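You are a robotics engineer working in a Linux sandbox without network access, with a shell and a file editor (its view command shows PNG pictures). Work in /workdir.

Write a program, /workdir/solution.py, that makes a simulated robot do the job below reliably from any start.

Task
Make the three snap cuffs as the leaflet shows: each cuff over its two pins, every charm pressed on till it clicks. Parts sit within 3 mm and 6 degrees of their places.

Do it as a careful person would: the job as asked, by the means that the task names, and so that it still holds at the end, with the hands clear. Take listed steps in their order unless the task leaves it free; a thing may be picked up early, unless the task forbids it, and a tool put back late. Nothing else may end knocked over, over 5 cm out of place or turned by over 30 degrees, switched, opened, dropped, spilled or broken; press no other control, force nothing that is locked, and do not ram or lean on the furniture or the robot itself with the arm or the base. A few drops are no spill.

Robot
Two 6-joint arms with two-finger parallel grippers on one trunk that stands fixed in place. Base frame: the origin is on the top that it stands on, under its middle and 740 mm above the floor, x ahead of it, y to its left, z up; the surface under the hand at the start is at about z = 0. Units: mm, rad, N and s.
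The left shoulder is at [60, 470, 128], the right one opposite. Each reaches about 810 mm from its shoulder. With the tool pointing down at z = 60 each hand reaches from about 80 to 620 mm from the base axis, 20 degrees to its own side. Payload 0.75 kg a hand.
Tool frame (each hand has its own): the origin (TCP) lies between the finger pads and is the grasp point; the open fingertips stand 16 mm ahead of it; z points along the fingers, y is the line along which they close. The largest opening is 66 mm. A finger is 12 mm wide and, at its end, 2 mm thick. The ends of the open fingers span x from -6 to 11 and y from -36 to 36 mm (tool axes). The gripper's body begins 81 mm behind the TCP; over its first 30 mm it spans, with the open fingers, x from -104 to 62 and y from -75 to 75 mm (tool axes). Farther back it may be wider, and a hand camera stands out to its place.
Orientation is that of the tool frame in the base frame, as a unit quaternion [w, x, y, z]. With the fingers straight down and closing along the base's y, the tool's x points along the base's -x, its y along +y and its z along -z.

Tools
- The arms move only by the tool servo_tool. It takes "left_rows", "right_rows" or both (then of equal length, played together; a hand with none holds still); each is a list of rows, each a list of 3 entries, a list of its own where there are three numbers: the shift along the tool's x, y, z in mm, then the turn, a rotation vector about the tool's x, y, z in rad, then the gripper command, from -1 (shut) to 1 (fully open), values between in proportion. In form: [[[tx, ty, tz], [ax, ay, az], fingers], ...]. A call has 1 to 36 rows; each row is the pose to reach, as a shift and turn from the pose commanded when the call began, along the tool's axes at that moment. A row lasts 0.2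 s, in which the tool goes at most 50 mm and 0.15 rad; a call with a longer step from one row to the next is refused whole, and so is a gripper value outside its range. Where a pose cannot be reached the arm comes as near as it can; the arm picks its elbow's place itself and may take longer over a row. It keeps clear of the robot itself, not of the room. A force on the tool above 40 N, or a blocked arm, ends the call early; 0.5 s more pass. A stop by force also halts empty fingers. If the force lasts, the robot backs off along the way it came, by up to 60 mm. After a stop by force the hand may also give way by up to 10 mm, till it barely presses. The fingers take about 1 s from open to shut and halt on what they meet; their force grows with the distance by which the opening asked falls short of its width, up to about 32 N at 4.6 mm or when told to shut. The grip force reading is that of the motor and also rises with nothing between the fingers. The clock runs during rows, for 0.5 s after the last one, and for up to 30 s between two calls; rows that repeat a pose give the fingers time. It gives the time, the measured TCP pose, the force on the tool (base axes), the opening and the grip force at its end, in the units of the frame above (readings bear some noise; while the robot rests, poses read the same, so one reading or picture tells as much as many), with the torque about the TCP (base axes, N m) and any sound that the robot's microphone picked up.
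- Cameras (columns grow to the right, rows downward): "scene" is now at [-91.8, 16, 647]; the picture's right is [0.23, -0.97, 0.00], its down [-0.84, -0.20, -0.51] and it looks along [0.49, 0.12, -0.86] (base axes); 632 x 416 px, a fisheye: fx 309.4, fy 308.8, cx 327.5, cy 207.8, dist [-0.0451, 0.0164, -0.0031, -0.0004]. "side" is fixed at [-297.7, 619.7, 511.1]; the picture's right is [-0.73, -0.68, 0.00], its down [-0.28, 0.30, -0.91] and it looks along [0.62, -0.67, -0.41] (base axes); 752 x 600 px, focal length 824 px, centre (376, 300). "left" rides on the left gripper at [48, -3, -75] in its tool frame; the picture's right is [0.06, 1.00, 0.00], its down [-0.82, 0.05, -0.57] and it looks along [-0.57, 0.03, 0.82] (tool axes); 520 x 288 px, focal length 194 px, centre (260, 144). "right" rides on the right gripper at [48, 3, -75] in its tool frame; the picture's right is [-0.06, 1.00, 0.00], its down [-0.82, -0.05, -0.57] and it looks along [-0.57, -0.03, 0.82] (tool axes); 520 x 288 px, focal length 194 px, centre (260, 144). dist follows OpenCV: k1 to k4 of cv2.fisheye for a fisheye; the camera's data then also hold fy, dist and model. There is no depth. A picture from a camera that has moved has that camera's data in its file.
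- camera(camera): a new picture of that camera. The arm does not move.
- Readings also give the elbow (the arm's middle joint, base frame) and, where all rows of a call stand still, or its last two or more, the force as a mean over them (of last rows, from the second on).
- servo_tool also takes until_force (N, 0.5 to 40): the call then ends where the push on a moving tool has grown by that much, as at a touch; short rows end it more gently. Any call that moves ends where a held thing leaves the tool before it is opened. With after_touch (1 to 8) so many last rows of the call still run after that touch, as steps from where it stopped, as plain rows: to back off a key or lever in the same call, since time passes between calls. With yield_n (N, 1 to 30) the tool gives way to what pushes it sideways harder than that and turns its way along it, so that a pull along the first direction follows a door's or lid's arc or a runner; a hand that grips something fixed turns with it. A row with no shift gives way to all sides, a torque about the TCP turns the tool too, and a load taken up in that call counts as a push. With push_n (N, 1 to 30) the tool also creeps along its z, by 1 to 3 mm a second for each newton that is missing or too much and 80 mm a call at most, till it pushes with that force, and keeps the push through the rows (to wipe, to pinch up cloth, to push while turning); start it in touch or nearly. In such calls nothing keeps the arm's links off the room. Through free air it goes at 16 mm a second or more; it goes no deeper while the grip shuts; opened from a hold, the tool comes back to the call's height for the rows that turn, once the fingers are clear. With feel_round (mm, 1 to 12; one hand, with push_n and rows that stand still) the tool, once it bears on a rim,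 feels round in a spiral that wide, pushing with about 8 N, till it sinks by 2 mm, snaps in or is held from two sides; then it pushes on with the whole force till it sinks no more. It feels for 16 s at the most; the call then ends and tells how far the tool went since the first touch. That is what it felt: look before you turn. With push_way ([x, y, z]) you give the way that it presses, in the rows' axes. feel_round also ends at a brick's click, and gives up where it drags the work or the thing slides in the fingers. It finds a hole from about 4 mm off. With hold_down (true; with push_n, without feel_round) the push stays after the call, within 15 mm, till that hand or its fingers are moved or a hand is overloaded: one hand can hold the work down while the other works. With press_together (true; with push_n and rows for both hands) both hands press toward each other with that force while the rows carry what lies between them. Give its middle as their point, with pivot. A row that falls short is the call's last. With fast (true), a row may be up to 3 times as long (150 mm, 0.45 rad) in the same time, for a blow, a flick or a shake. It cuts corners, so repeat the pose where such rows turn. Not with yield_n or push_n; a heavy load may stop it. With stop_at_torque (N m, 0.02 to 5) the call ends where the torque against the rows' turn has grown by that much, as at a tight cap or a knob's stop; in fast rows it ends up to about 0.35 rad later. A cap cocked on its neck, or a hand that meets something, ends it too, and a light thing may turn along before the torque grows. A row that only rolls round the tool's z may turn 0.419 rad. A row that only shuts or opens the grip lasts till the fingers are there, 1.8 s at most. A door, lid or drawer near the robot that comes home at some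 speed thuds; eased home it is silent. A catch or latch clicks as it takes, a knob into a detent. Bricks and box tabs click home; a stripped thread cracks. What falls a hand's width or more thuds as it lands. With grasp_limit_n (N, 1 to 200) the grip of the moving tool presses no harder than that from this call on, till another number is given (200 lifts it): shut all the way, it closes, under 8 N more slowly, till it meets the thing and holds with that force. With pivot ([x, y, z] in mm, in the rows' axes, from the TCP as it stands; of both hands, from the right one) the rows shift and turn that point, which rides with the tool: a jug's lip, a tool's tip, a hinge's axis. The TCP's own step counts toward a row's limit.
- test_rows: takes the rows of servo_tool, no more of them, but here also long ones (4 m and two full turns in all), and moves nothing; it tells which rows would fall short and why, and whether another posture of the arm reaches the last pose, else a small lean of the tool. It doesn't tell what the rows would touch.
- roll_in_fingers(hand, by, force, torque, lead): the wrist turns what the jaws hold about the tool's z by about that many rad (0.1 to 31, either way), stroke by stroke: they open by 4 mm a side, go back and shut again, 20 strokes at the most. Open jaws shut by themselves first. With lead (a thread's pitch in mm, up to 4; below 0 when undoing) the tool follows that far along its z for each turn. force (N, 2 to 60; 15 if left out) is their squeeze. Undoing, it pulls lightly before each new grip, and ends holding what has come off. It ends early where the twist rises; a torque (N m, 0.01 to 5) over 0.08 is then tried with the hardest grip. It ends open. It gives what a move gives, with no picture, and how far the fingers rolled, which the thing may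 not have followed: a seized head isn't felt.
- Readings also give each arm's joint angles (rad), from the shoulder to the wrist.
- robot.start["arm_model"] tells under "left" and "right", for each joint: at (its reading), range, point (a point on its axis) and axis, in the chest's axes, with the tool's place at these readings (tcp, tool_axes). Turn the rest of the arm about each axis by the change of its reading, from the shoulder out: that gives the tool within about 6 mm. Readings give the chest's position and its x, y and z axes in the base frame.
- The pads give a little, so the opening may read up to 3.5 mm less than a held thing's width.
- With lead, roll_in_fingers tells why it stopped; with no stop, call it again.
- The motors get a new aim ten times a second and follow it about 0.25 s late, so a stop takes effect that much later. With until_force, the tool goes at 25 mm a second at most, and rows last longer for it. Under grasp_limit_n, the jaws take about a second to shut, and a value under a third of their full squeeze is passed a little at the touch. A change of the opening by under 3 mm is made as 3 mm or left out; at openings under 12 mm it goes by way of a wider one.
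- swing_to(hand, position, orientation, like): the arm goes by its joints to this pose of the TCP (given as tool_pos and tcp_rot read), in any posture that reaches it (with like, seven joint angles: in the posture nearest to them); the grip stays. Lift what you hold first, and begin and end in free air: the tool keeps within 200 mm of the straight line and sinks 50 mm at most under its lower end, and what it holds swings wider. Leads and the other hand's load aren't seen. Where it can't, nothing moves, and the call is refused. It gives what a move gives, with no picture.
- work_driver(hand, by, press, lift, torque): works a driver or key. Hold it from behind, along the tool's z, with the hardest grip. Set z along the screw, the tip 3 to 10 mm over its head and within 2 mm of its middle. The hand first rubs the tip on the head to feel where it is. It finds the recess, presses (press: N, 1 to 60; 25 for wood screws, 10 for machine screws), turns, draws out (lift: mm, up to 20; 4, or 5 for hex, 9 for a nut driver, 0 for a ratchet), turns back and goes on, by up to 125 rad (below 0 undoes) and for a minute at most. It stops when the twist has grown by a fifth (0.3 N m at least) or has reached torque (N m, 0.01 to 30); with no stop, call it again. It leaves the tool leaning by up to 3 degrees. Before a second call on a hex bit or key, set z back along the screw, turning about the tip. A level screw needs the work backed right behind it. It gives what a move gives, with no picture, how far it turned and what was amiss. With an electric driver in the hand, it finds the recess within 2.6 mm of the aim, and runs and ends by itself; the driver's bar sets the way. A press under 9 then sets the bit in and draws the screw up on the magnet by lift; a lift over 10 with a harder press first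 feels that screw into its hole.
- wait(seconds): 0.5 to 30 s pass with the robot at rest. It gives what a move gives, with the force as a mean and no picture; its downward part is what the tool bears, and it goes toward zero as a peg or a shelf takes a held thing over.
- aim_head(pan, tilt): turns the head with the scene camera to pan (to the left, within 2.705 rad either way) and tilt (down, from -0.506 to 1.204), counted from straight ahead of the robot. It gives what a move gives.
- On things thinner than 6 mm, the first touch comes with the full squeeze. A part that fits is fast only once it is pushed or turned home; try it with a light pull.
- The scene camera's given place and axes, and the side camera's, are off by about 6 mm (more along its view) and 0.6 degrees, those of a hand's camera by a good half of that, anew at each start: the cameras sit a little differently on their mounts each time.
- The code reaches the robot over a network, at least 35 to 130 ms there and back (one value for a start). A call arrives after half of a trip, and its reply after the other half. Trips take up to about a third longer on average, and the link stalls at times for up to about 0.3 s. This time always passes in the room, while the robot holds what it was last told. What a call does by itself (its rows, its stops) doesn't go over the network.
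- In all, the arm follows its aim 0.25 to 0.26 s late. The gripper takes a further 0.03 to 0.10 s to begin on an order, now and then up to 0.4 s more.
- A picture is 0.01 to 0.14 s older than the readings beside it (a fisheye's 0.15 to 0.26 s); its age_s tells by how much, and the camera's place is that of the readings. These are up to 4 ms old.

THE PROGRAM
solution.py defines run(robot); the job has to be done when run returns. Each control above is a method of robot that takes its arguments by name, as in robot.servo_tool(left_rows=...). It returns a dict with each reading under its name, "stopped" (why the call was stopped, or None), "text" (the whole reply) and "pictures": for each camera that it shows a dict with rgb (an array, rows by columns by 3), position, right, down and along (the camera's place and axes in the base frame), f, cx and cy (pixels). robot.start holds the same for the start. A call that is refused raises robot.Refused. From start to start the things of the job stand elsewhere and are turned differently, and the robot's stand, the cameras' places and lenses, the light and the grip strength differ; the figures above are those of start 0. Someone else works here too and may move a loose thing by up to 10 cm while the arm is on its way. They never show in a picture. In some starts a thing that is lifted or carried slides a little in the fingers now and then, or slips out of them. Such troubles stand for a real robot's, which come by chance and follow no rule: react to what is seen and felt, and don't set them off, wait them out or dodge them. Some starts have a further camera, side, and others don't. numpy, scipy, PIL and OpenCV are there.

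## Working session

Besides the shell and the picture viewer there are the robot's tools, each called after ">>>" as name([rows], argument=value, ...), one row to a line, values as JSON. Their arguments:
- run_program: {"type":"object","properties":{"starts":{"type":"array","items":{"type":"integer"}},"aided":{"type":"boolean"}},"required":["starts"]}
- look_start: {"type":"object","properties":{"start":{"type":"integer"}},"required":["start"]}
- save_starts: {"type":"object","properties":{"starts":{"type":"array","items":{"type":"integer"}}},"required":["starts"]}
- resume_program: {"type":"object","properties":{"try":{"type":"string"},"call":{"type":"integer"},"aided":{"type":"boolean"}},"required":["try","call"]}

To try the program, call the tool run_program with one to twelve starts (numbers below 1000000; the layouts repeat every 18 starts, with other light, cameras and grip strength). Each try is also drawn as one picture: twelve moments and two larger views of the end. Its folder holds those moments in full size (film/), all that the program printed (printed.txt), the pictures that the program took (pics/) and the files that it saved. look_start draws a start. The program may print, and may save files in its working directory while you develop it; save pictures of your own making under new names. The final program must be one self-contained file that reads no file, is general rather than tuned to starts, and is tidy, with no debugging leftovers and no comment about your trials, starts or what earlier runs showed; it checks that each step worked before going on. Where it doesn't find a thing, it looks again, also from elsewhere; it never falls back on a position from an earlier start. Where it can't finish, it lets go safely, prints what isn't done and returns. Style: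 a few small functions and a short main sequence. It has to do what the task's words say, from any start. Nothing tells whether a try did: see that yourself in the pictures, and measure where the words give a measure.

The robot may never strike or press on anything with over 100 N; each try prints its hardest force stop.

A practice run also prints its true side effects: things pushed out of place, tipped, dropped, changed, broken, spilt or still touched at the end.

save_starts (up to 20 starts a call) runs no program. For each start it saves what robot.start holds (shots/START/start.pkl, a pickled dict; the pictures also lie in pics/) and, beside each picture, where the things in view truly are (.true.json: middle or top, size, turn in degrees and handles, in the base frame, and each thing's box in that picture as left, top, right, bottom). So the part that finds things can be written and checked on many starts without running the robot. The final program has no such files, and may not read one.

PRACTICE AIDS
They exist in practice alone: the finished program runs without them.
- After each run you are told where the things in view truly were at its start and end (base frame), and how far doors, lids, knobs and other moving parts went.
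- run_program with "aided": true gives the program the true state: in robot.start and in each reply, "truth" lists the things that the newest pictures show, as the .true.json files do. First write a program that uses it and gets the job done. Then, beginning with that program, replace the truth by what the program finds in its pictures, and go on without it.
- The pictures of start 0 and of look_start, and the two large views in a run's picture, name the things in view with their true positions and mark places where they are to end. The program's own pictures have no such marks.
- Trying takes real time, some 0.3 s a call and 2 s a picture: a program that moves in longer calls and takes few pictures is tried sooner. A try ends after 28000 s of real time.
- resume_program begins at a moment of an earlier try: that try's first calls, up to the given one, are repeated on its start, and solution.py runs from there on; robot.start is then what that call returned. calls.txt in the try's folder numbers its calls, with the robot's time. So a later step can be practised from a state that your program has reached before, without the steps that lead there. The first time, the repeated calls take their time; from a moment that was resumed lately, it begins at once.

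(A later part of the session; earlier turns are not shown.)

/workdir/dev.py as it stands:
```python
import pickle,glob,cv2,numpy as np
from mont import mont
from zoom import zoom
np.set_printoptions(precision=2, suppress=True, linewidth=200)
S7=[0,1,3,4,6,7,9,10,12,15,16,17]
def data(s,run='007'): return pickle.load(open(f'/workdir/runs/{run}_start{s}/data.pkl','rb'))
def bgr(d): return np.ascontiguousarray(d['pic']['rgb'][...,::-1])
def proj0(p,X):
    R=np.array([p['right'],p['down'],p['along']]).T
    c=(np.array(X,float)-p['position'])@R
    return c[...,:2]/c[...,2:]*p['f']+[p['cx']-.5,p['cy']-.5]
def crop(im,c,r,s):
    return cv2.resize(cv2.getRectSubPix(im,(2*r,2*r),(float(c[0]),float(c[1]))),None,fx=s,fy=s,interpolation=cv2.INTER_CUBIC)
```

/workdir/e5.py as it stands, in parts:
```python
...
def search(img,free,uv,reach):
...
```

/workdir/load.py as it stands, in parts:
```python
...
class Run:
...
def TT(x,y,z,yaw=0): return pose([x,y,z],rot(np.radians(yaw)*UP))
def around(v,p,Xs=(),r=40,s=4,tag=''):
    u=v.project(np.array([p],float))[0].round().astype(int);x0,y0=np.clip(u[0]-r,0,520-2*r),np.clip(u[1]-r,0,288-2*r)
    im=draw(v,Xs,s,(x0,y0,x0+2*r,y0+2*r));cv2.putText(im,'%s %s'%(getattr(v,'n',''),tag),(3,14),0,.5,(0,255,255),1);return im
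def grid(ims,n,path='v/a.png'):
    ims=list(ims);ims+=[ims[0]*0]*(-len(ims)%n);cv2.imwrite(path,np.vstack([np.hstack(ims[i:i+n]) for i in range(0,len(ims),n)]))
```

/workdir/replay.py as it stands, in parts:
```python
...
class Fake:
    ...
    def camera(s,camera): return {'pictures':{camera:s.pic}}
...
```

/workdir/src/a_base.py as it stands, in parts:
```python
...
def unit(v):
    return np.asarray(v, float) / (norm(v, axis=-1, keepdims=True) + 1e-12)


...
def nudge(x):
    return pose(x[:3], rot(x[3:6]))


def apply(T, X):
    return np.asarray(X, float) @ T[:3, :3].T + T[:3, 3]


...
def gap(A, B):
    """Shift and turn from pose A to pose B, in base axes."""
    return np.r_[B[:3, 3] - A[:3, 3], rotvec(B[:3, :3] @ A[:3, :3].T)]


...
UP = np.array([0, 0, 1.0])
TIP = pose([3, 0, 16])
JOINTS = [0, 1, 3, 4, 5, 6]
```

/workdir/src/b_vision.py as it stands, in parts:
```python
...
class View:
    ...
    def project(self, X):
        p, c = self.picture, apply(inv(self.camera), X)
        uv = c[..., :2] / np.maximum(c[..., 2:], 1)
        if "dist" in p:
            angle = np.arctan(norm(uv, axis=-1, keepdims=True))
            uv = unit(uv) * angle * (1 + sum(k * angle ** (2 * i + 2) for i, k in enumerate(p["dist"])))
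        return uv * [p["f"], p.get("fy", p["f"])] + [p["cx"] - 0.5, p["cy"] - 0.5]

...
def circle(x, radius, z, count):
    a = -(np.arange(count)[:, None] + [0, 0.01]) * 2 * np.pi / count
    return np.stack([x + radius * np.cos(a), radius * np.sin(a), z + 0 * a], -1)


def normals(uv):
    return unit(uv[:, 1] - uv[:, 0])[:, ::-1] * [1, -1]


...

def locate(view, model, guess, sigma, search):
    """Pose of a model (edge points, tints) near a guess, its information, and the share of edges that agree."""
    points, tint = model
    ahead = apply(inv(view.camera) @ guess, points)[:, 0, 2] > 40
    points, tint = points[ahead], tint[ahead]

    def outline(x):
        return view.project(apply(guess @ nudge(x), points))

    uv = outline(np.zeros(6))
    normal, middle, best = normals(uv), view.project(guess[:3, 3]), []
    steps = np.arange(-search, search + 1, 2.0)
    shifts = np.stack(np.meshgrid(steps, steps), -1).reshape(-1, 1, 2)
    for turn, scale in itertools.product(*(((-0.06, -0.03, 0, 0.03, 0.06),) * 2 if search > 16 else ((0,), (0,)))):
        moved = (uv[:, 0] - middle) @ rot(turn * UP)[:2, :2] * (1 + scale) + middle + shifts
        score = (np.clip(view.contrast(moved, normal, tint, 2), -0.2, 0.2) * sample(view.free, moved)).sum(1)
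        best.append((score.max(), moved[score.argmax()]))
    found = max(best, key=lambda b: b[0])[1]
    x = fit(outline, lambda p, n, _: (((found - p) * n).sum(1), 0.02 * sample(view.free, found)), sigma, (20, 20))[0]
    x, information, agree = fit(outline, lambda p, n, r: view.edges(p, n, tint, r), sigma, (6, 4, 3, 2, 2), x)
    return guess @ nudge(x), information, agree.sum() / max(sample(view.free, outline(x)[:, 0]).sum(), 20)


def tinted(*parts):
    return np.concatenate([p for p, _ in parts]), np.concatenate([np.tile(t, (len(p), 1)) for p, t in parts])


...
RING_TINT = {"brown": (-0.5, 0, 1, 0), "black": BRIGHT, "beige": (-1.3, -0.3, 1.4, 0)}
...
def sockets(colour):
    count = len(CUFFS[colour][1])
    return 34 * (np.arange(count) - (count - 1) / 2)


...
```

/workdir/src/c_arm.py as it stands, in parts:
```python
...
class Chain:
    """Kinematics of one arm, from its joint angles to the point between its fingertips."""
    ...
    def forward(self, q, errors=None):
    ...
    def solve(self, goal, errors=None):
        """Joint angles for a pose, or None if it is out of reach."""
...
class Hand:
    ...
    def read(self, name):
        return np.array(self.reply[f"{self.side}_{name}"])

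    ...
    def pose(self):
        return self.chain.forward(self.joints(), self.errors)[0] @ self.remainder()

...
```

View /workdir/v/a.png

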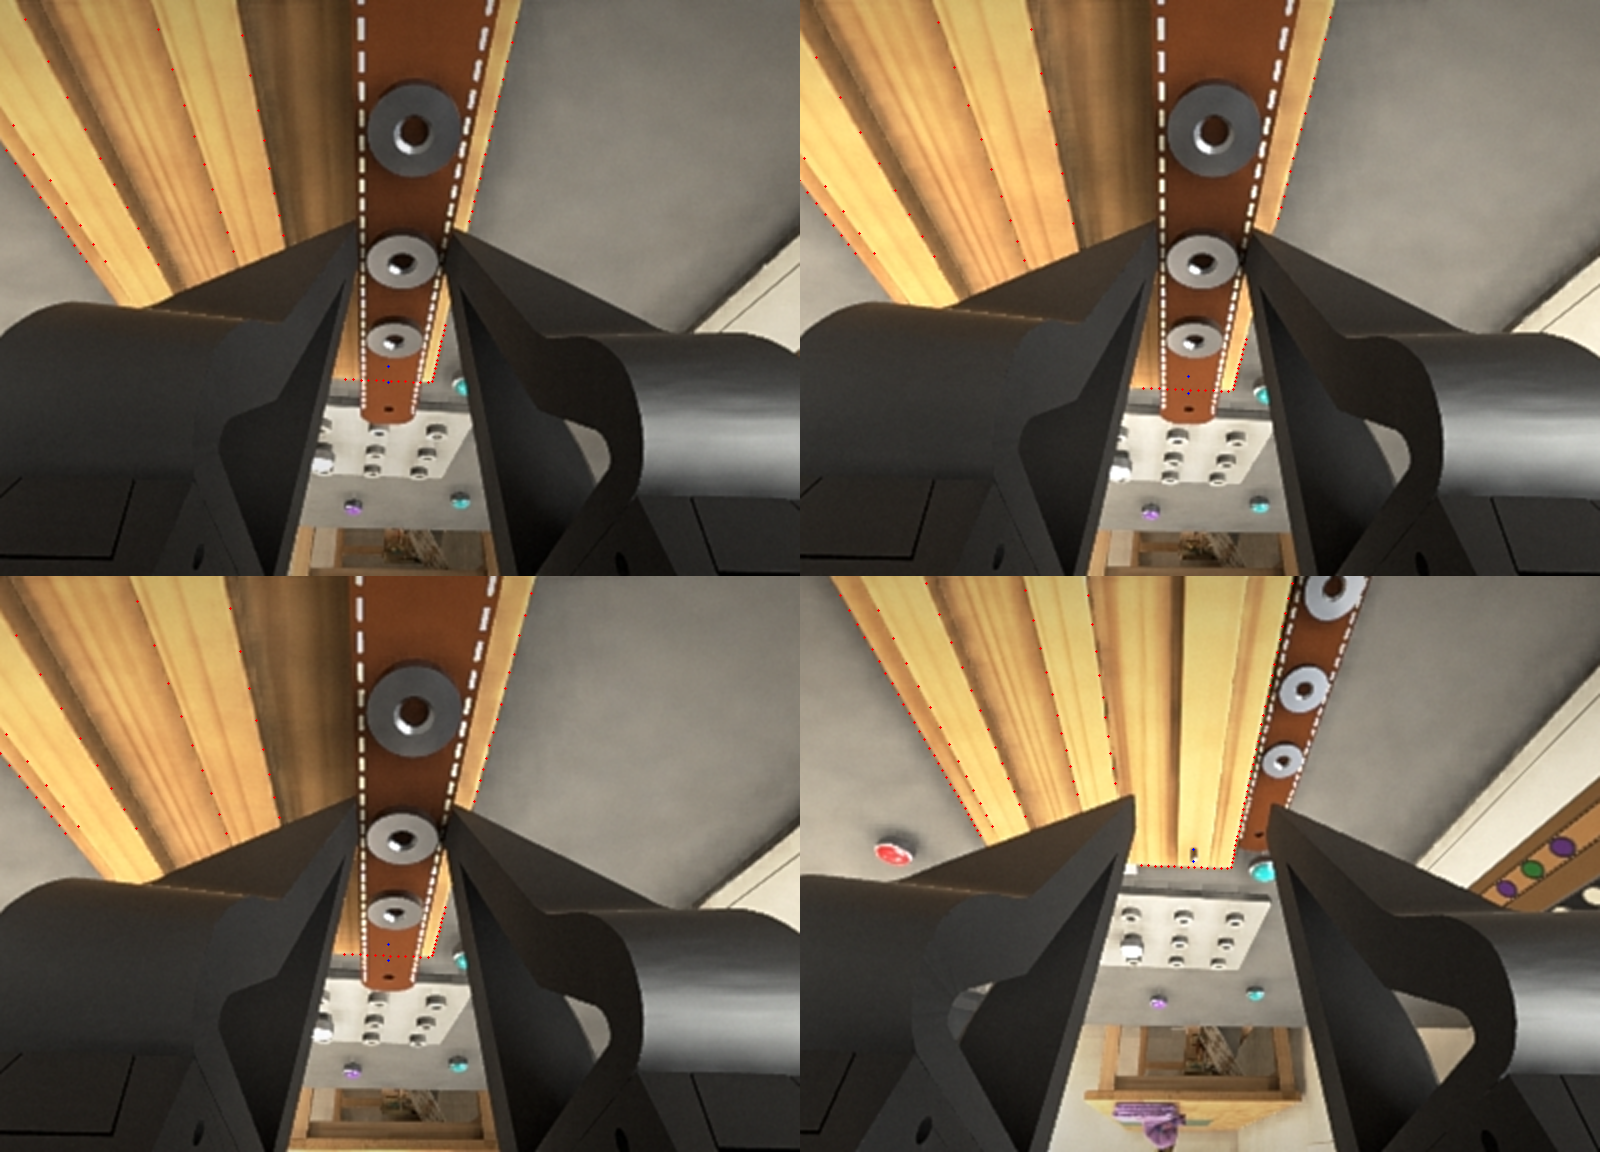

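```bash
cd /workdir; python - <<'E'
s=open('src/b_vision.py').read()
s=s.replace('''    def outline(x):
        return view.project(apply(guess @ nudge(x), points))

    uv = outline(np.zeros(6))''','''    def outline(x):
        uv = view.project(apply(guess @ nudge(x), points))
        return uv + x[6] * normals(uv)[:, None]

    uv, sigma = outline(np.zeros(7)), np.r_[sigma, halo]''')
s=s.replace("def locate(view, model, guess, sigma, search):","def locate(view, model, guess, sigma, search, halo=0.01):")
s=s.replace("    return guess @ nudge(x), information, agree","    locate.x=x\n    return guess @ nudge(x), information[:6, :6], agree")
open('src/b_vision.py','w').write(s)
E
cat >> load.py <<'E'
import re
def parseT(t):
    m=re.search(r'T\((\S+) (\S+) (\S+) y(\S+) t',t);return TT(*map(float,m.groups()))
def trace(R): return open(R.dir+'/trace.txt').read().split('\n')
E
cat > t.py <<'E'
from load import *
def ringsB(colour,places,eye,lim,inner):
    points=np.concatenate([circle(x,9,7,28) for x in places]+[circle(x,3.1,7,10)[:,::-1] for x in places]*inner)
    facing=(np.cross(UP,unit(points[:,1]-points[:,0]))*unit(eye-points[:,0])).sum(1)
    return points[facing<lim],RING_TINT[colour]
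C=[]
for s in (0,4,14):
    R=Run('022_start%d'%s);ctx=''
    for l in trace(R):
        w=l.split()
        if len(w)<4: continue
        if w[2] in('pick_cuff','lower_cuff','insert'): ctx=w[2]+('>' if w[3]=='->' else '')
        if w[2]=='rings':
            v=R.v(int(w[4][1:]));c=w[5];tr=[t for t in v.truth if t['name'].startswith(c+' leather')]
            if tr and float(w[-1])>.5 and ctx!='insert': C.append((s,R,ctx,v,c,parseT(l),tr[0]))
for halo,lim,inner in ((.01,.2,1),(1,.2,1),(1,.2,0),(1,2,0),(.01,.2,0)):
    print('halo',halo,lim,inner);res={}
    for s,R,ctx,v,c,T,tr in C:
        held=ctx=='lower_cuff'
        if not held: T=pose([*T[:2,3],tr['foot_top_z'][0]],T)
        P,_,sh=locate(v,tinted(ringsB(c,sockets(c),apply(inv(T),v.camera[:3,3]),lim,inner)),T,[3,3,4,.01,.01,.02],6,halo)
        d=apply(inv(R.jig),P[:3,3])-(np.array(tr['centre'])-[306,-9,3.5])
        if ctx=='pick_cuff': d[:2]=0
        res.setdefault((ctx,c),[]).append(np.r_[d,locate.x[6],sh])
    for k,r in sorted(res.items()): print('  ',k,len(r),np.mean(r,0),np.std(r,0))
E
python t.py
```

```text
halo 0.01 0.2 1
   ('lower_cuff', 'beige') 26 [ 0.57 -0.13 -0.94 -0.    0.77] [0.36 0.63 0.56 0.   0.05]
   ('lower_cuff', 'black') 8 [ 0.69 -0.15  0.98  0.    0.77] [0.31 0.23 0.53 0.   0.04]
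   ('lower_cuff', 'brown') 12 [0.64 1.03 2.27 0.   0.75] [0.34 0.22 0.47 0.   0.03]
   ('lower_cuff>', 'beige') 10 [ 0.92 -0.39 -2.95 -0.    0.78] [0.37 0.7  0.92 0.   0.04]
   ('lower_cuff>', 'black') 3 [0.67 0.15 0.45 0.   0.76] [0.23 0.36 0.77 0.   0.05]
   ('lower_cuff>', 'brown') 2 [1.06 1.2  1.6  0.   0.69] [0.26 0.22 0.41 0.   0.04]
   ('pick_cuff', 'beige') 20 [ 0.    0.   -2.11 -0.    0.79] [0.   0.   1.56 0.   0.07]
   ('pick_cuff', 'black') 6 [0.   0.   0.18 0.   0.85] [0.   0.   0.22 0.   0.07]
   ('pick_cuff', 'brown') 14 [0.   0.   2.05 0.   0.8 ] [0.   0.   0.83 0.   0.08]
halo 1 0.2 1
   ('lower_cuff', 'beige') 26 [ 0.54 -0.04 -0.64 -0.14  0.79] [0.35 0.71 0.9  0.19 0.05]
   ('lower_cuff', 'black') 8 [ 0.75 -0.06  0.58  0.52  0.84] [0.3  0.23 0.5  0.05 0.06]
   ('lower_cuff', 'brown') 12 [0.77 0.45 0.87 0.76 0.82] [0.39 0.23 0.78 0.24 0.04]
   ('lower_cuff>', 'beige') 10 [ 0.8  -0.03 -1.05 -0.56  0.82] [0.4  0.63 0.83 0.16 0.04]
   ('lower_cuff>', 'black') 3 [ 0.76  0.19 -0.23  0.51  0.79] [0.18 0.34 0.53 0.07 0.02]
   ('lower_cuff>', 'brown') 2 [ 1.28  0.71 -1.16  0.94  0.8 ] [0.39 0.27 0.15 0.24 0.04]
   ('pick_cuff', 'beige') 20 [ 0.    0.   -0.82 -0.37  0.83] [0.   0.   0.79 0.33 0.04]
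   ('pick_cuff', 'black') 6 [ 0.    0.   -0.47  0.49  0.91] [0.   0.   0.14 0.13 0.03]
   ('pick_cuff', 'brown') 14 [0.   0.   0.61 0.55 0.83] [0.   0.   0.99 0.29 0.06]
halo 1 0.2 0
   ('lower_cuff', 'beige') 26 [ 0.48  0.2   0.24 -0.57  0.87] [0.36 0.64 0.75 0.14 0.06]
   ('lower_cuff', 'black') 8 [ 0.74 -0.1   0.7   0.4   0.87] [0.31 0.23 0.5  0.07 0.04]
   ('lower_cuff', 'brown') 12 [0.74 0.61 1.48 0.45 0.85] [0.36 0.3  0.5  0.1  0.01]
   ('lower_cuff>', 'beige') 10 [ 0.78  0.18 -0.23 -0.81  0.99] [0.39 0.62 0.91 0.1  0.02]
   ('lower_cuff>', 'black') 3 [ 0.72  0.17 -0.04  0.44  0.79] [0.19 0.34 0.48 0.07 0.03]
   ('lower_cuff>', 'brown') 2 [1.19 0.9  0.15 0.56 0.76] [0.36 0.26 0.14 0.13 0.03]
   ('pick_cuff', 'beige') 20 [ 0.    0.   -0.02 -0.64  0.96] [0.   0.   0.93 0.25 0.07]
   ('pick_cuff', 'black') 6 [ 0.    0.   -0.34  0.48  0.9 ] [0.   0.   0.24 0.13 0.04]
   ('pick_cuff', 'brown') 14 [0.   0.   0.61 0.67 0.81] [0.   0.   0.98 0.54 0.08]
halo 1 2 0
   ('lower_cuff', 'beige') 26 [ 0.53 -0.02 -0.65 -0.21  0.88] [0.36 0.61 0.42 0.07 0.06]
   ('lower_cuff', 'black') 8 [ 0.73 -0.11  0.6   0.44  0.89] [0.31 0.23 0.47 0.08 0.04]
   ('lower_cuff', 'brown') 12 [0.7  0.43 1.19 0.54 0.88] [0.35 0.37 0.39 0.12 0.02]
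   ('lower_cuff>', 'beige') 10 [ 0.78  0.12 -0.56 -0.73  0.99] [0.39 0.61 0.82 0.13 0.01]
   ('lower_cuff>', 'black') 3 [0.7  0.16 0.04 0.39 0.84] [0.21 0.36 0.42 0.08 0.02]
   ('lower_cuff>', 'brown') 2 [1.1  0.91 0.21 0.53 0.81] [0.27 0.26 0.11 0.14 0.04]
   ('pick_cuff', 'beige') 20 [ 0.    0.   -0.82 -0.42  0.95] [0.   0.   0.81 0.39 0.07]
   ('pick_cuff', 'black') 6 [ 0.    0.   -0.64  0.63  0.91] [0.   0.   0.19 0.16 0.03]
   ('pick_cuff', 'brown') 14 [0.   0.   0.31 0.59 0.86] [0.   0.   0.81 0.24 0.06]
halo 0.01 0.2 0
   ('lower_cuff', 'beige') 26 [ 0.53 -0.14 -1.05 -0.    0.83] [0.37 0.63 0.52 0.   0.06]
   ('lower_cuff', 'black') 8 [ 0.7  -0.18  1.    0.    0.87] [0.31 0.22 0.5  0.   0.04]
   ('lower_cuff', 'brown') 12 [0.66 1.01 2.31 0.   0.86] [0.33 0.24 0.43 0.   0.01]
   ('lower_cuff>', 'beige') 10 [ 0.87 -0.4  -3.1  -0.    0.82] [0.4  0.7  0.92 0.   0.04]
   ('lower_cuff>', 'black') 3 [0.66 0.02 0.35 0.   0.79] [0.23 0.32 0.45 0.   0.04]
   ('lower_cuff>', 'brown') 2 [1.05 1.22 1.71 0.   0.81] [0.26 0.23 0.4  0.   0.04]
   ('pick_cuff', 'beige') 20 [ 0.    0.   -2.25 -0.    0.86] [0.   0.   1.63 0.   0.08]
   ('pick_cuff', 'black') 6 [0.   0.   0.21 0.   0.86] [0.   0.   0.31 0.   0.07]
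   ('pick_cuff', 'brown') 14 [0.   0.   2.12 0.   0.85] [0.   0.   0.71 0.   0.07]
```

```bash
cd /workdir; for s in 0 4 14; do echo == $s; awk '/ insert  /{p=1} p{print} /insert ->|insert !!/{p=0}' runs/022_start$s/trace.txt | grep -E "insert  |approach|press|>>|rim" | sed -e 's/^ *\([0-9]*\) *[0-9]* */\1 /' -e 's/insert  \(.\) T/\1 T/' -e 's/approach -> . //' -e 's/rim -> \[v[0-9]*\] T([^)]*)/held/' | cut -c1-250 | awk '/press/{n=split($0,a,/\), \(/); o=$1" "$4; for(i=n-9;i<=n;i++) o=o" "a[i]; gsub(/, /,":",o); print l" | "o; l=""; next} {sub(/^[0-9]* /,""); l=l" "$0}'; done
```

```text
== 0
 L T(-1.2 0.0 -5.4 y105.5 t12) black 0 yaw -65 (0) lean -12 held [ 2.3 -0.4 -0. ] 0.39 >> heard: snap | 482 True (29.9):13 (29.8):15 (29.2):16 (28.9):17 (28.3):19 (28.2):21 (27.5):20 (27.3):21 (25.8):23 (25.3):-1)]
 R T(0.5 0.0 -4.6 y-134.1 t0) black 1 yaw 62 (0) lean -0 held [ 1.4  0.8 -0.1] 0.33 >> heard: snap | 525 True (30.1):10 (29.9):12 (29.8):17 (29.4):18 (29.1):17 (29.0):22 (27.3):21 (26.9):20 (25.2):20 (25.4):-3)]
 R T(0.7 -0.0 -5.2 y-138.2 t0) black 2 yaw 63 (0) lean -0 held [ 1.4  0.6 -0.1] 0.42 >> heard: snap | 620 True (30.4):0 (30.5):0 (30.3):4 (29.7):7 (29.5):12 (29.3):17 (28.8):18 (28.4):20 (26.7):20 (26.8):-3)]
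 R T(-0.5 -0.0 -4.9 y-123.5 t12) black 3 yaw 65 (0) lean -12 held [ 2.3  0.1 -0. ] 0.33 | 697 False (29.9):8 (29.9):12 (29.6):16 (29.3):17 (29.1):19 (27.9):20 (27.8):20 (26.7):22 (26.4):23 (26.6):-1)]
 L T(0.1 0.0 -5.2 y124.6 t0) beige 0 yaw -69 (0) lean -0 held [ 1.1 -0.7 -0. ] 0.25 >> heard: snap | 740 True (29.6):7 (29.5):11 (29.5):14 (29.4):15 (29.4):16 (28.9):19 (27.9):20 (27.6):21 (26.0):22 (26.3):-2)]
 R T(-0.2 0.0 -5.9 y-165.3 t0) beige 1 yaw 67 (0) lean 0 held [ 0.3  0.7 -0. ] 0.36 >> heard: snap | 786 True (32.6):0 (33.5):0 (31.1):-3 (27.4):2 (27.5):3 (27.4):5 (27.3):11 (27.2):15 (26.1):15 (26.2):0)]
 R T(0.2 0.0 -5.0 y-164.0 t0) beige 2 yaw 69 (0) lean 0 held [ 1.3  0.3 -0. ] 0.33 >> heard: snap | 829 True (28.8):2 (28.8):4 (28.7):11 (28.6):12 (28.6):15 (28.6):17 (28.5):19 (27.9):21 (26.7):20 (26.9):-3)]
== 4
 R T(-0.7 -0.0 -5.1 y-136.2 t0) brown 0 yaw 56 (0) lean 0 held [0.4 0.5 0. ] 0.33 | 477 False (29.0):10 (28.8):15 (28.5):14 (27.6):16 (27.5):18 (27.4):21 (25.2):16 (24.4):22 (24.4):25 (24.7):-4)]
 R T(0.5 -0.0 -4.5 y-122.6 t12) brown 1 yaw 58 (0) lean -12 held [ 0.6  0.4 -0.1] 0.47 | 525 False (30.6):8 (30.5):11 (30.3):11 (29.3):14 (29.1):14 (27.9):15 (26.6):17 (25.9):17 (25.5):22 (25.7):0)]
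 R T(-1.8 0.0 -5.1 y-127.0 t12) brown 2 yaw 59 (0) lean -12 held [ 1.5  0.7 -0.1] 0.44 | 570 False (28.7):9 (28.5):13 (27.7):13 (27.2):14 (26.4):14 (25.4):17 (25.4):19 (25.4):20 (25.3):23 (25.5):1)]
 R T(1.1 0.0 -4.3 y-120.8 t0) black 0 yaw 59 (0) lean -0 held [ 0.3 -0.   0. ] 0.36 >> heard: snap | 610 True (31.5):3 (31.4):7 (31.0):10 (30.3):12 (29.7):13 (28.6):17 (28.0):17 (26.4):18 (24.2):21 (24.2):1)]
 R T(-1.7 0.0 -5.6 y-33.4 t12) black 1 yaw 61 (0) lean -12 held [ 0.5 -0.2 -0.1] 0.50 | 759 False (29.9):3 (29.5):10 (29.1):12 (28.6):13 (28.3):16 (27.3):16 (26.9):18 (25.5):19 (25.1):23 (25.4):-2)]
 R T(-0.6 0.0 -4.8 y-141.1 t0) black 2 yaw 63 (0) lean -0 held [ 0.7  1.2 -0. ] 0.42 | 803 False (28.2):10 (28.0):13 (27.9):14 (27.2):15 (26.0):15 (25.8):17 (24.9):18 (23.9):21 (23.9):22 (24.1):1)]
 R T(-1.6 -0.0 -5.4 y-165.2 t12) black 3 yaw 64 (0) lean -12 held [2.5 1.2 0. ] 0.36 | 845 False (26.8):3 (26.6):6 (26.3):12 (26.1):13 (25.6):14 (25.4):16 (25.1):19 (25.0):22 (24.9):22 (25.4):-3)]
== 14
 R T(-0.2 -0.0 -5.7 y-111.2 t0) black 0 yaw 57 (0) lean 0 held [0.3 0.3 0. ] 0.36 >> heard: snap | 813 True (32.9):-1 (29.8):0 (29.9):4 (29.8):8 (29.6):15 (29.6):17 (29.6):14 (29.2):18 (27.7):22 (27.8):-2)]
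 R T(0.0 -0.0 -4.8 y-119.3 t0) black 1 yaw 59 (0) lean 0 held [ 1.1 -0.1  0. ] 0.36 >> heard: snap | 871 True (32.9):1 (30.0):0 (30.1):4 (29.9):11 (29.8):12 (29.6):15 (29.3):17 (28.5):18 (27.7):19 (27.8):-4)]
 R T(-0.6 0.0 -4.0 y-146.8 t24) black 2 yaw 61 (0) lean -24 held [1.3 1.2 0. ] 0.31 | 912 False (30.0):4 (30.2):6 (29.1):9 (29.1):13 (29.0):15 (28.9):16 (28.5):21 (28.0):22 (27.3):23 (27.2):0)]
 R T(-1.7 0.0 -5.5 y-119.3 t12) black 3 yaw 63 (0) lean -12 held [ 2.6  0.9 -0. ] 0.33 | 985 False (28.8):10 (28.7):14 (28.6):17 (28.4):19 (28.1):17 (27.7):19 (27.1):20 (26.2):22 (25.3):25 (25.6):-1)]
 R T(0.3 0.0 -5.4 y-165.3 t0) beige 0 yaw 63 (0) lean -0 held [0.2 0.4 0. ] 0.33 >> heard: snap | 1027 True (32.7):0 (31.9):1 (32.2):1 (28.2):1 (28.3):1 (28.3):7 (28.0):14 (28.0):17 (26.8):18 (26.9):2)]
 R T(0.8 -0.0 -5.3 y-137.8 t0) beige 1 yaw 65 (0) lean -0 held [0.3 0.6 0. ] 0.31 >> heard: snap | 1058 True (63.5):-2 (33.6):-2 (30.5):-2 (30.6):1 (29.9):5 (29.4):10 (29.1):14 (28.6):18 (27.2):17 (27.3):-2)]
 R T(0.5 0.0 -4.2 y-169.7 t0) beige 2 yaw 66 (0) lean -0 held [0.5 1.  0. ] 0.33 >> heard: snap | 1097 True (34.4):-2 (28.3):1 (28.3):4 (28.2):8 (28.1):12 (27.9):12 (27.9):17 (27.9):18 (27.3):19 (26.9):4)]
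```

```bash
cd /workdir; cat > t.py <<'E'
from load import *
for s in (0,4,14):
    R=Run('022_start%d'%s);S=R.d['sends'];i=0
    while i<len(S)-1:
        j=i
        while j+1<len(S) and abs(norm(S[j+1]['aim'][:3,3]-S[j]['aim'][:3,3]+3*UP))<.01: j+=1
        if j-i>=4:
            h=S[i]['side'];p0=S[i]['pose'];u=unit(np.r_[p0[:2,3]-[60,470 if h=='left' else -470],0]);w=np.cross(UP,u);B=np.array([u,w,UP])
            F=np.array([B@x['r'][h+'_force'] for x in S[i:j+1]]);P=np.array([B@(x['pose'][:3,3]-p0[:3,3]) for x in S[i:j+1]]);tl=[np.degrees(w@gap(p0,x['pose'])[3:]) for x in S[i:j+1]]
            print(s,h[0],'lean %3.0f'%np.degrees(np.arccos(-p0[2,2])),'Fz',F[:,2].round().astype(int),'Fr',F[:,0].round().astype(int),'dr',P[-1].round(1),'tilt %.1f'%tl[-1])
        i=j+1
E
python t.py | sed 's/  */ /g'
```

```text
0 l lean 12 Fz [-1 2 8 12 13 15 16 17 19 21 20 21 23] Fr [ -6 4 11 7 5 4 3 -1 0 -2 -5 -10 -5] dr [ 5. 1.2 -4.5] tilt -2.4
0 r lean 1 Fz [ 2 5 10 12 17 18 17 22 21 20 20] Fr [ 3 6 7 7 5 3 -8 -4 -2 -5 -8] dr [ 2.2 0.1 -5. ] tilt -1.4
0 r lean 1 Fz [ 0 0 4 7 12 17 18 20 20] Fr [-5 -2 1 2 4 5 5 1 0] dr [ 1.4 -0.2 -3.7] tilt -0.9
0 r lean 12 Fz [ 0 7 8 8 12 16 17 19 20 20 22 23] Fr [-1 9 1 -2 3 0 0 -3 -4 -5 -2 -7] dr [ 4.6 0.2 -3.9] tilt -2.0
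0 l lean 0 Fz [ 3 7 11 14 15 16 19 20 21 22] Fr [ 4 13 13 10 9 6 4 4 3 -1] dr [ 1.3 0.6 -3.6] tilt -1.3
0 r lean 0 Fz [ 2 3 5 11 15 15] Fr [ 3 -3 3 8 9 4] dr [ 2.1 -0. -1.3] tilt -0.8
0 r lean 0 Fz [ 2 4 11 12 15 17 19 21 20] Fr [ 6 12 14 12 10 6 4 2 -5] dr [ 0.9 0.2 -2.1] tilt -1.0
4 r lean 0 Fz [ 0 2 5 10 15 14 16 18 21 16 22 25] Fr [-2 4 3 11 10 8 9 7 6 1 7 4] dr [ 5.4 0.7 -4.9] tilt -2.3
4 r lean 13 Fz [ 2 4 9 8 11 11 14 14 15 17 17 22] Fr [ 5 8 7 -2 -4 -1 -2 -2 -2 -1 -3 -3] dr [ 5.9 -0.4 -5.6] tilt -2.1
4 r lean 12 Fz [-1 0 4 9 13 13 14 14 17 19 20 23] Fr [-5 -5 6 10 7 7 4 4 7 4 2 -1] dr [ 4.9 -1.2 -3.5] tilt -2.0
4 r lean 1 Fz [ 1 3 7 10 12 13 17 17 18 21] Fr [-3 1 -1 2 0 0 -1 0 0 -3] dr [ 4.5 -0.6 -7.2] tilt -1.5
4 r lean 12 Fz [-1 0 3 10 12 13 16 16 18 19 23] Fr [-5 -4 -2 2 0 0 -2 -2 -5 -3 -4] dr [ 5. -0. -4.6] tilt -1.9
4 r lean 0 Fz [ 0 2 7 10 13 14 15 15 17 18 21 22] Fr [ 2 10 12 17 15 11 10 8 6 3 4 5] dr [ 4.6 -0.3 -4.7] tilt -2.1
4 r lean 12 Fz [-1 1 3 6 12 13 14 16 19 22 22] Fr [-3 3 9 5 10 5 4 1 3 0 -2] dr [ 4.2 0.3 -1.9] tilt -1.8
14 r lean 0 Fz [ 0 4 8 15 17 14 18 22] Fr [-6 3 2 7 5 -6 -1 -7] dr [ 0.6 -0.3 -2.1] tilt -1.0
14 r lean 0 Fz [ 0 4 11 12 15 17 18 19] Fr [-8 6 10 8 5 1 0 -2] dr [ 0.6 -0.2 -2.3] tilt -0.8
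14 r lean 25 Fz [-1 3 4 6 9 13 15 16 21 22 23] Fr [ 0 3 -1 2 2 -7 -6 -13 -13 -13 -17] dr [ 5.4 -0.7 -2.5] tilt -2.0
14 r lean 12 Fz [-3 2 7 10 14 17 19 17 19 20 22 25] Fr [-9 -3 2 2 3 1 -1 -2 -6 -3 -5 -5] dr [ 4.4 -0.5 -3.6] tilt -2.1
14 r lean 0 Fz [ 1 1 7 14 17 18] Fr [-1 -4 2 4 -1 -2] dr [-0.1 -0. -1.4] tilt -0.4
14 r lean 0 Fz [-2 1 5 10 14 18 17] Fr [-15 -6 1 0 0 3 -3] dr [ 1.1 0.6 -3.4] tilt -0.7
14 r lean 0 Fz [ 1 4 8 12 12 17 18 19] Fr [ 2 12 10 11 1 8 5 -1] dr [ 0.7 -0.2 -1.1] tilt -1.1
```

```bash
cd /workdir; cat > t.py <<'E'
from load import *
A=[];B=[]
for s in (0,4,14):
    R=Run('022_start%d'%s);S=R.d['sends'];i=0;CH={h:Chain(R.d['start'],h) for h in('left','right')}
    while i<len(S)-1:
        j=i
        while j+1<len(S) and abs(norm(S[j+1]['aim'][:3,3]-S[j]['aim'][:3,3]+3*UP))<.01: j+=1
        if j-i>=4:
            h=S[i]['side'];ch=CH[h];a=[];b=[]
            for l in S[i:j+1]:
                q=np.array(l['r'][h+'_joint angles'])[JOINTS];qa=ch.solve(l['aim']);T,J=ch.forward(q);F=np.array(l['r'][h+'_force']);M=np.array(l['r'][h+'_ft_torque'])*1000+np.cross(-T[:3,:3]@TIP[:3,3],F)
                a.append(-J.T@np.r_[F,M]/1000);b.append((qa-q)*1000)
            a=np.array(a);b=np.array(b);A+=list(a-a.mean(0));B+=list(b-b.mean(0))
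            if len(A)<25: print(np.c_[a[:,[1,2,4]],b[:,[1,2,4]]])
        i=j+1
A,B=np.array(A),np.array(B)
print((A*B).sum(0)/(A*A).sum(0),(B*B).sum(0)/(A*B).sum(0),[np.corrcoef(A[:,j],B[:,j])[0,1].round(2) for j in range(6)])
E
python t.py
```

```text
[[ -0.81  -1.69  -1.1   -8.56   0.44  -2.49]
 [  1.19   1.46   0.59  -5.75   5.5   -8.36]
 [  5.34   5.2    2.02  -2.85   8.41 -11.17]
 [  7.08   5.45   1.47   0.14  10.17 -15.91]
 [  7.51   5.22   1.07   6.21   9.78 -16.59]
 [  8.79   5.64   0.9   11.36  10.24 -18.2 ]
 [  9.34   5.82   0.79  14.6   12.56 -20.76]
 [  9.5    4.94  -0.03  17.92  15.74 -25.25]
 [ 10.55   5.93   0.41  24.31   8.77 -18.68]
 [ 11.47   5.95   0.01  27.79  10.67 -22.05]
 [ 10.79   4.82  -0.66  31.34  13.43 -24.36]
 [ 10.69   3.78  -1.51  34.98  15.05 -27.61]
 [ 12.25   5.72  -0.45  38.69  13.53 -20.81]]
[[  1.44   1.42   0.47 -10.55   2.58  -2.45]
 [  2.81   2.82   0.74  -5.18   7.04  -8.28]
 [  5.28   4.37   0.81  -1.73   9.38 -15.07]
 [  6.13   4.82   0.77   1.79  13.59 -20.81]
 [  8.3    5.63   0.41   5.38  14.69 -23.49]
 [  8.57   5.26  -0.03  10.05  16.66 -25.13]
 [  7.58   2.24  -1.82  13.79  17.52 -27.73]
 [  9.97   4.25  -1.5   17.6   21.25 -35.27]
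 [  9.88   4.79  -0.95  23.48  17.87 -26.77]
 [  9.22   3.65  -1.59  27.44  19.37 -31.22]
 [  8.75   2.55  -2.3   31.46  15.76 -31.63]]
[-0.01  3.37  1.74 -0.37  2.36  5.43] [-270.73    4.      2.98 -222.27   41.87  199.19] [np.float64(-0.01), np.float64(0.92), np.float64(0.76), np.float64(-0.04), np.float64(0.24), np.float64(0.17)]
```

```bash
cd /workdir; cat >> load.py <<'E'
def inserts(R):
    out=[];held=None
    for l in trace(R):
        w=l.split()
        if len(w)>3 and w[2]=='insert' and w[3] in 'LR': held=parseT(l)[:3,3];col=w[-2];idx=int(w[-1])
        if len(w)>3 and w[2]=='rings' and held is not None: out.append((R.v(int(w[4][1:])),held,parseT(l),col,idx));held=None
    return out
E
cat > t.py <<'E'
from load import *
ims=[]
for s in (0,4,14):
    R=Run('022_start%d'%s)
    for v,held,T,col,idx in inserts(R)[:6]:
        p=apply(v.pose,held);ims.append(around(v,(2*p+apply(T,[sockets(col)[idx],0,7]))/3,[circle(0,9.5,0,36)+p,apply(T,circle(sockets(col)[idx],9,7,28))],50,3))
grid(ims,6)
E
python t.py
```

```text
(no output)
```

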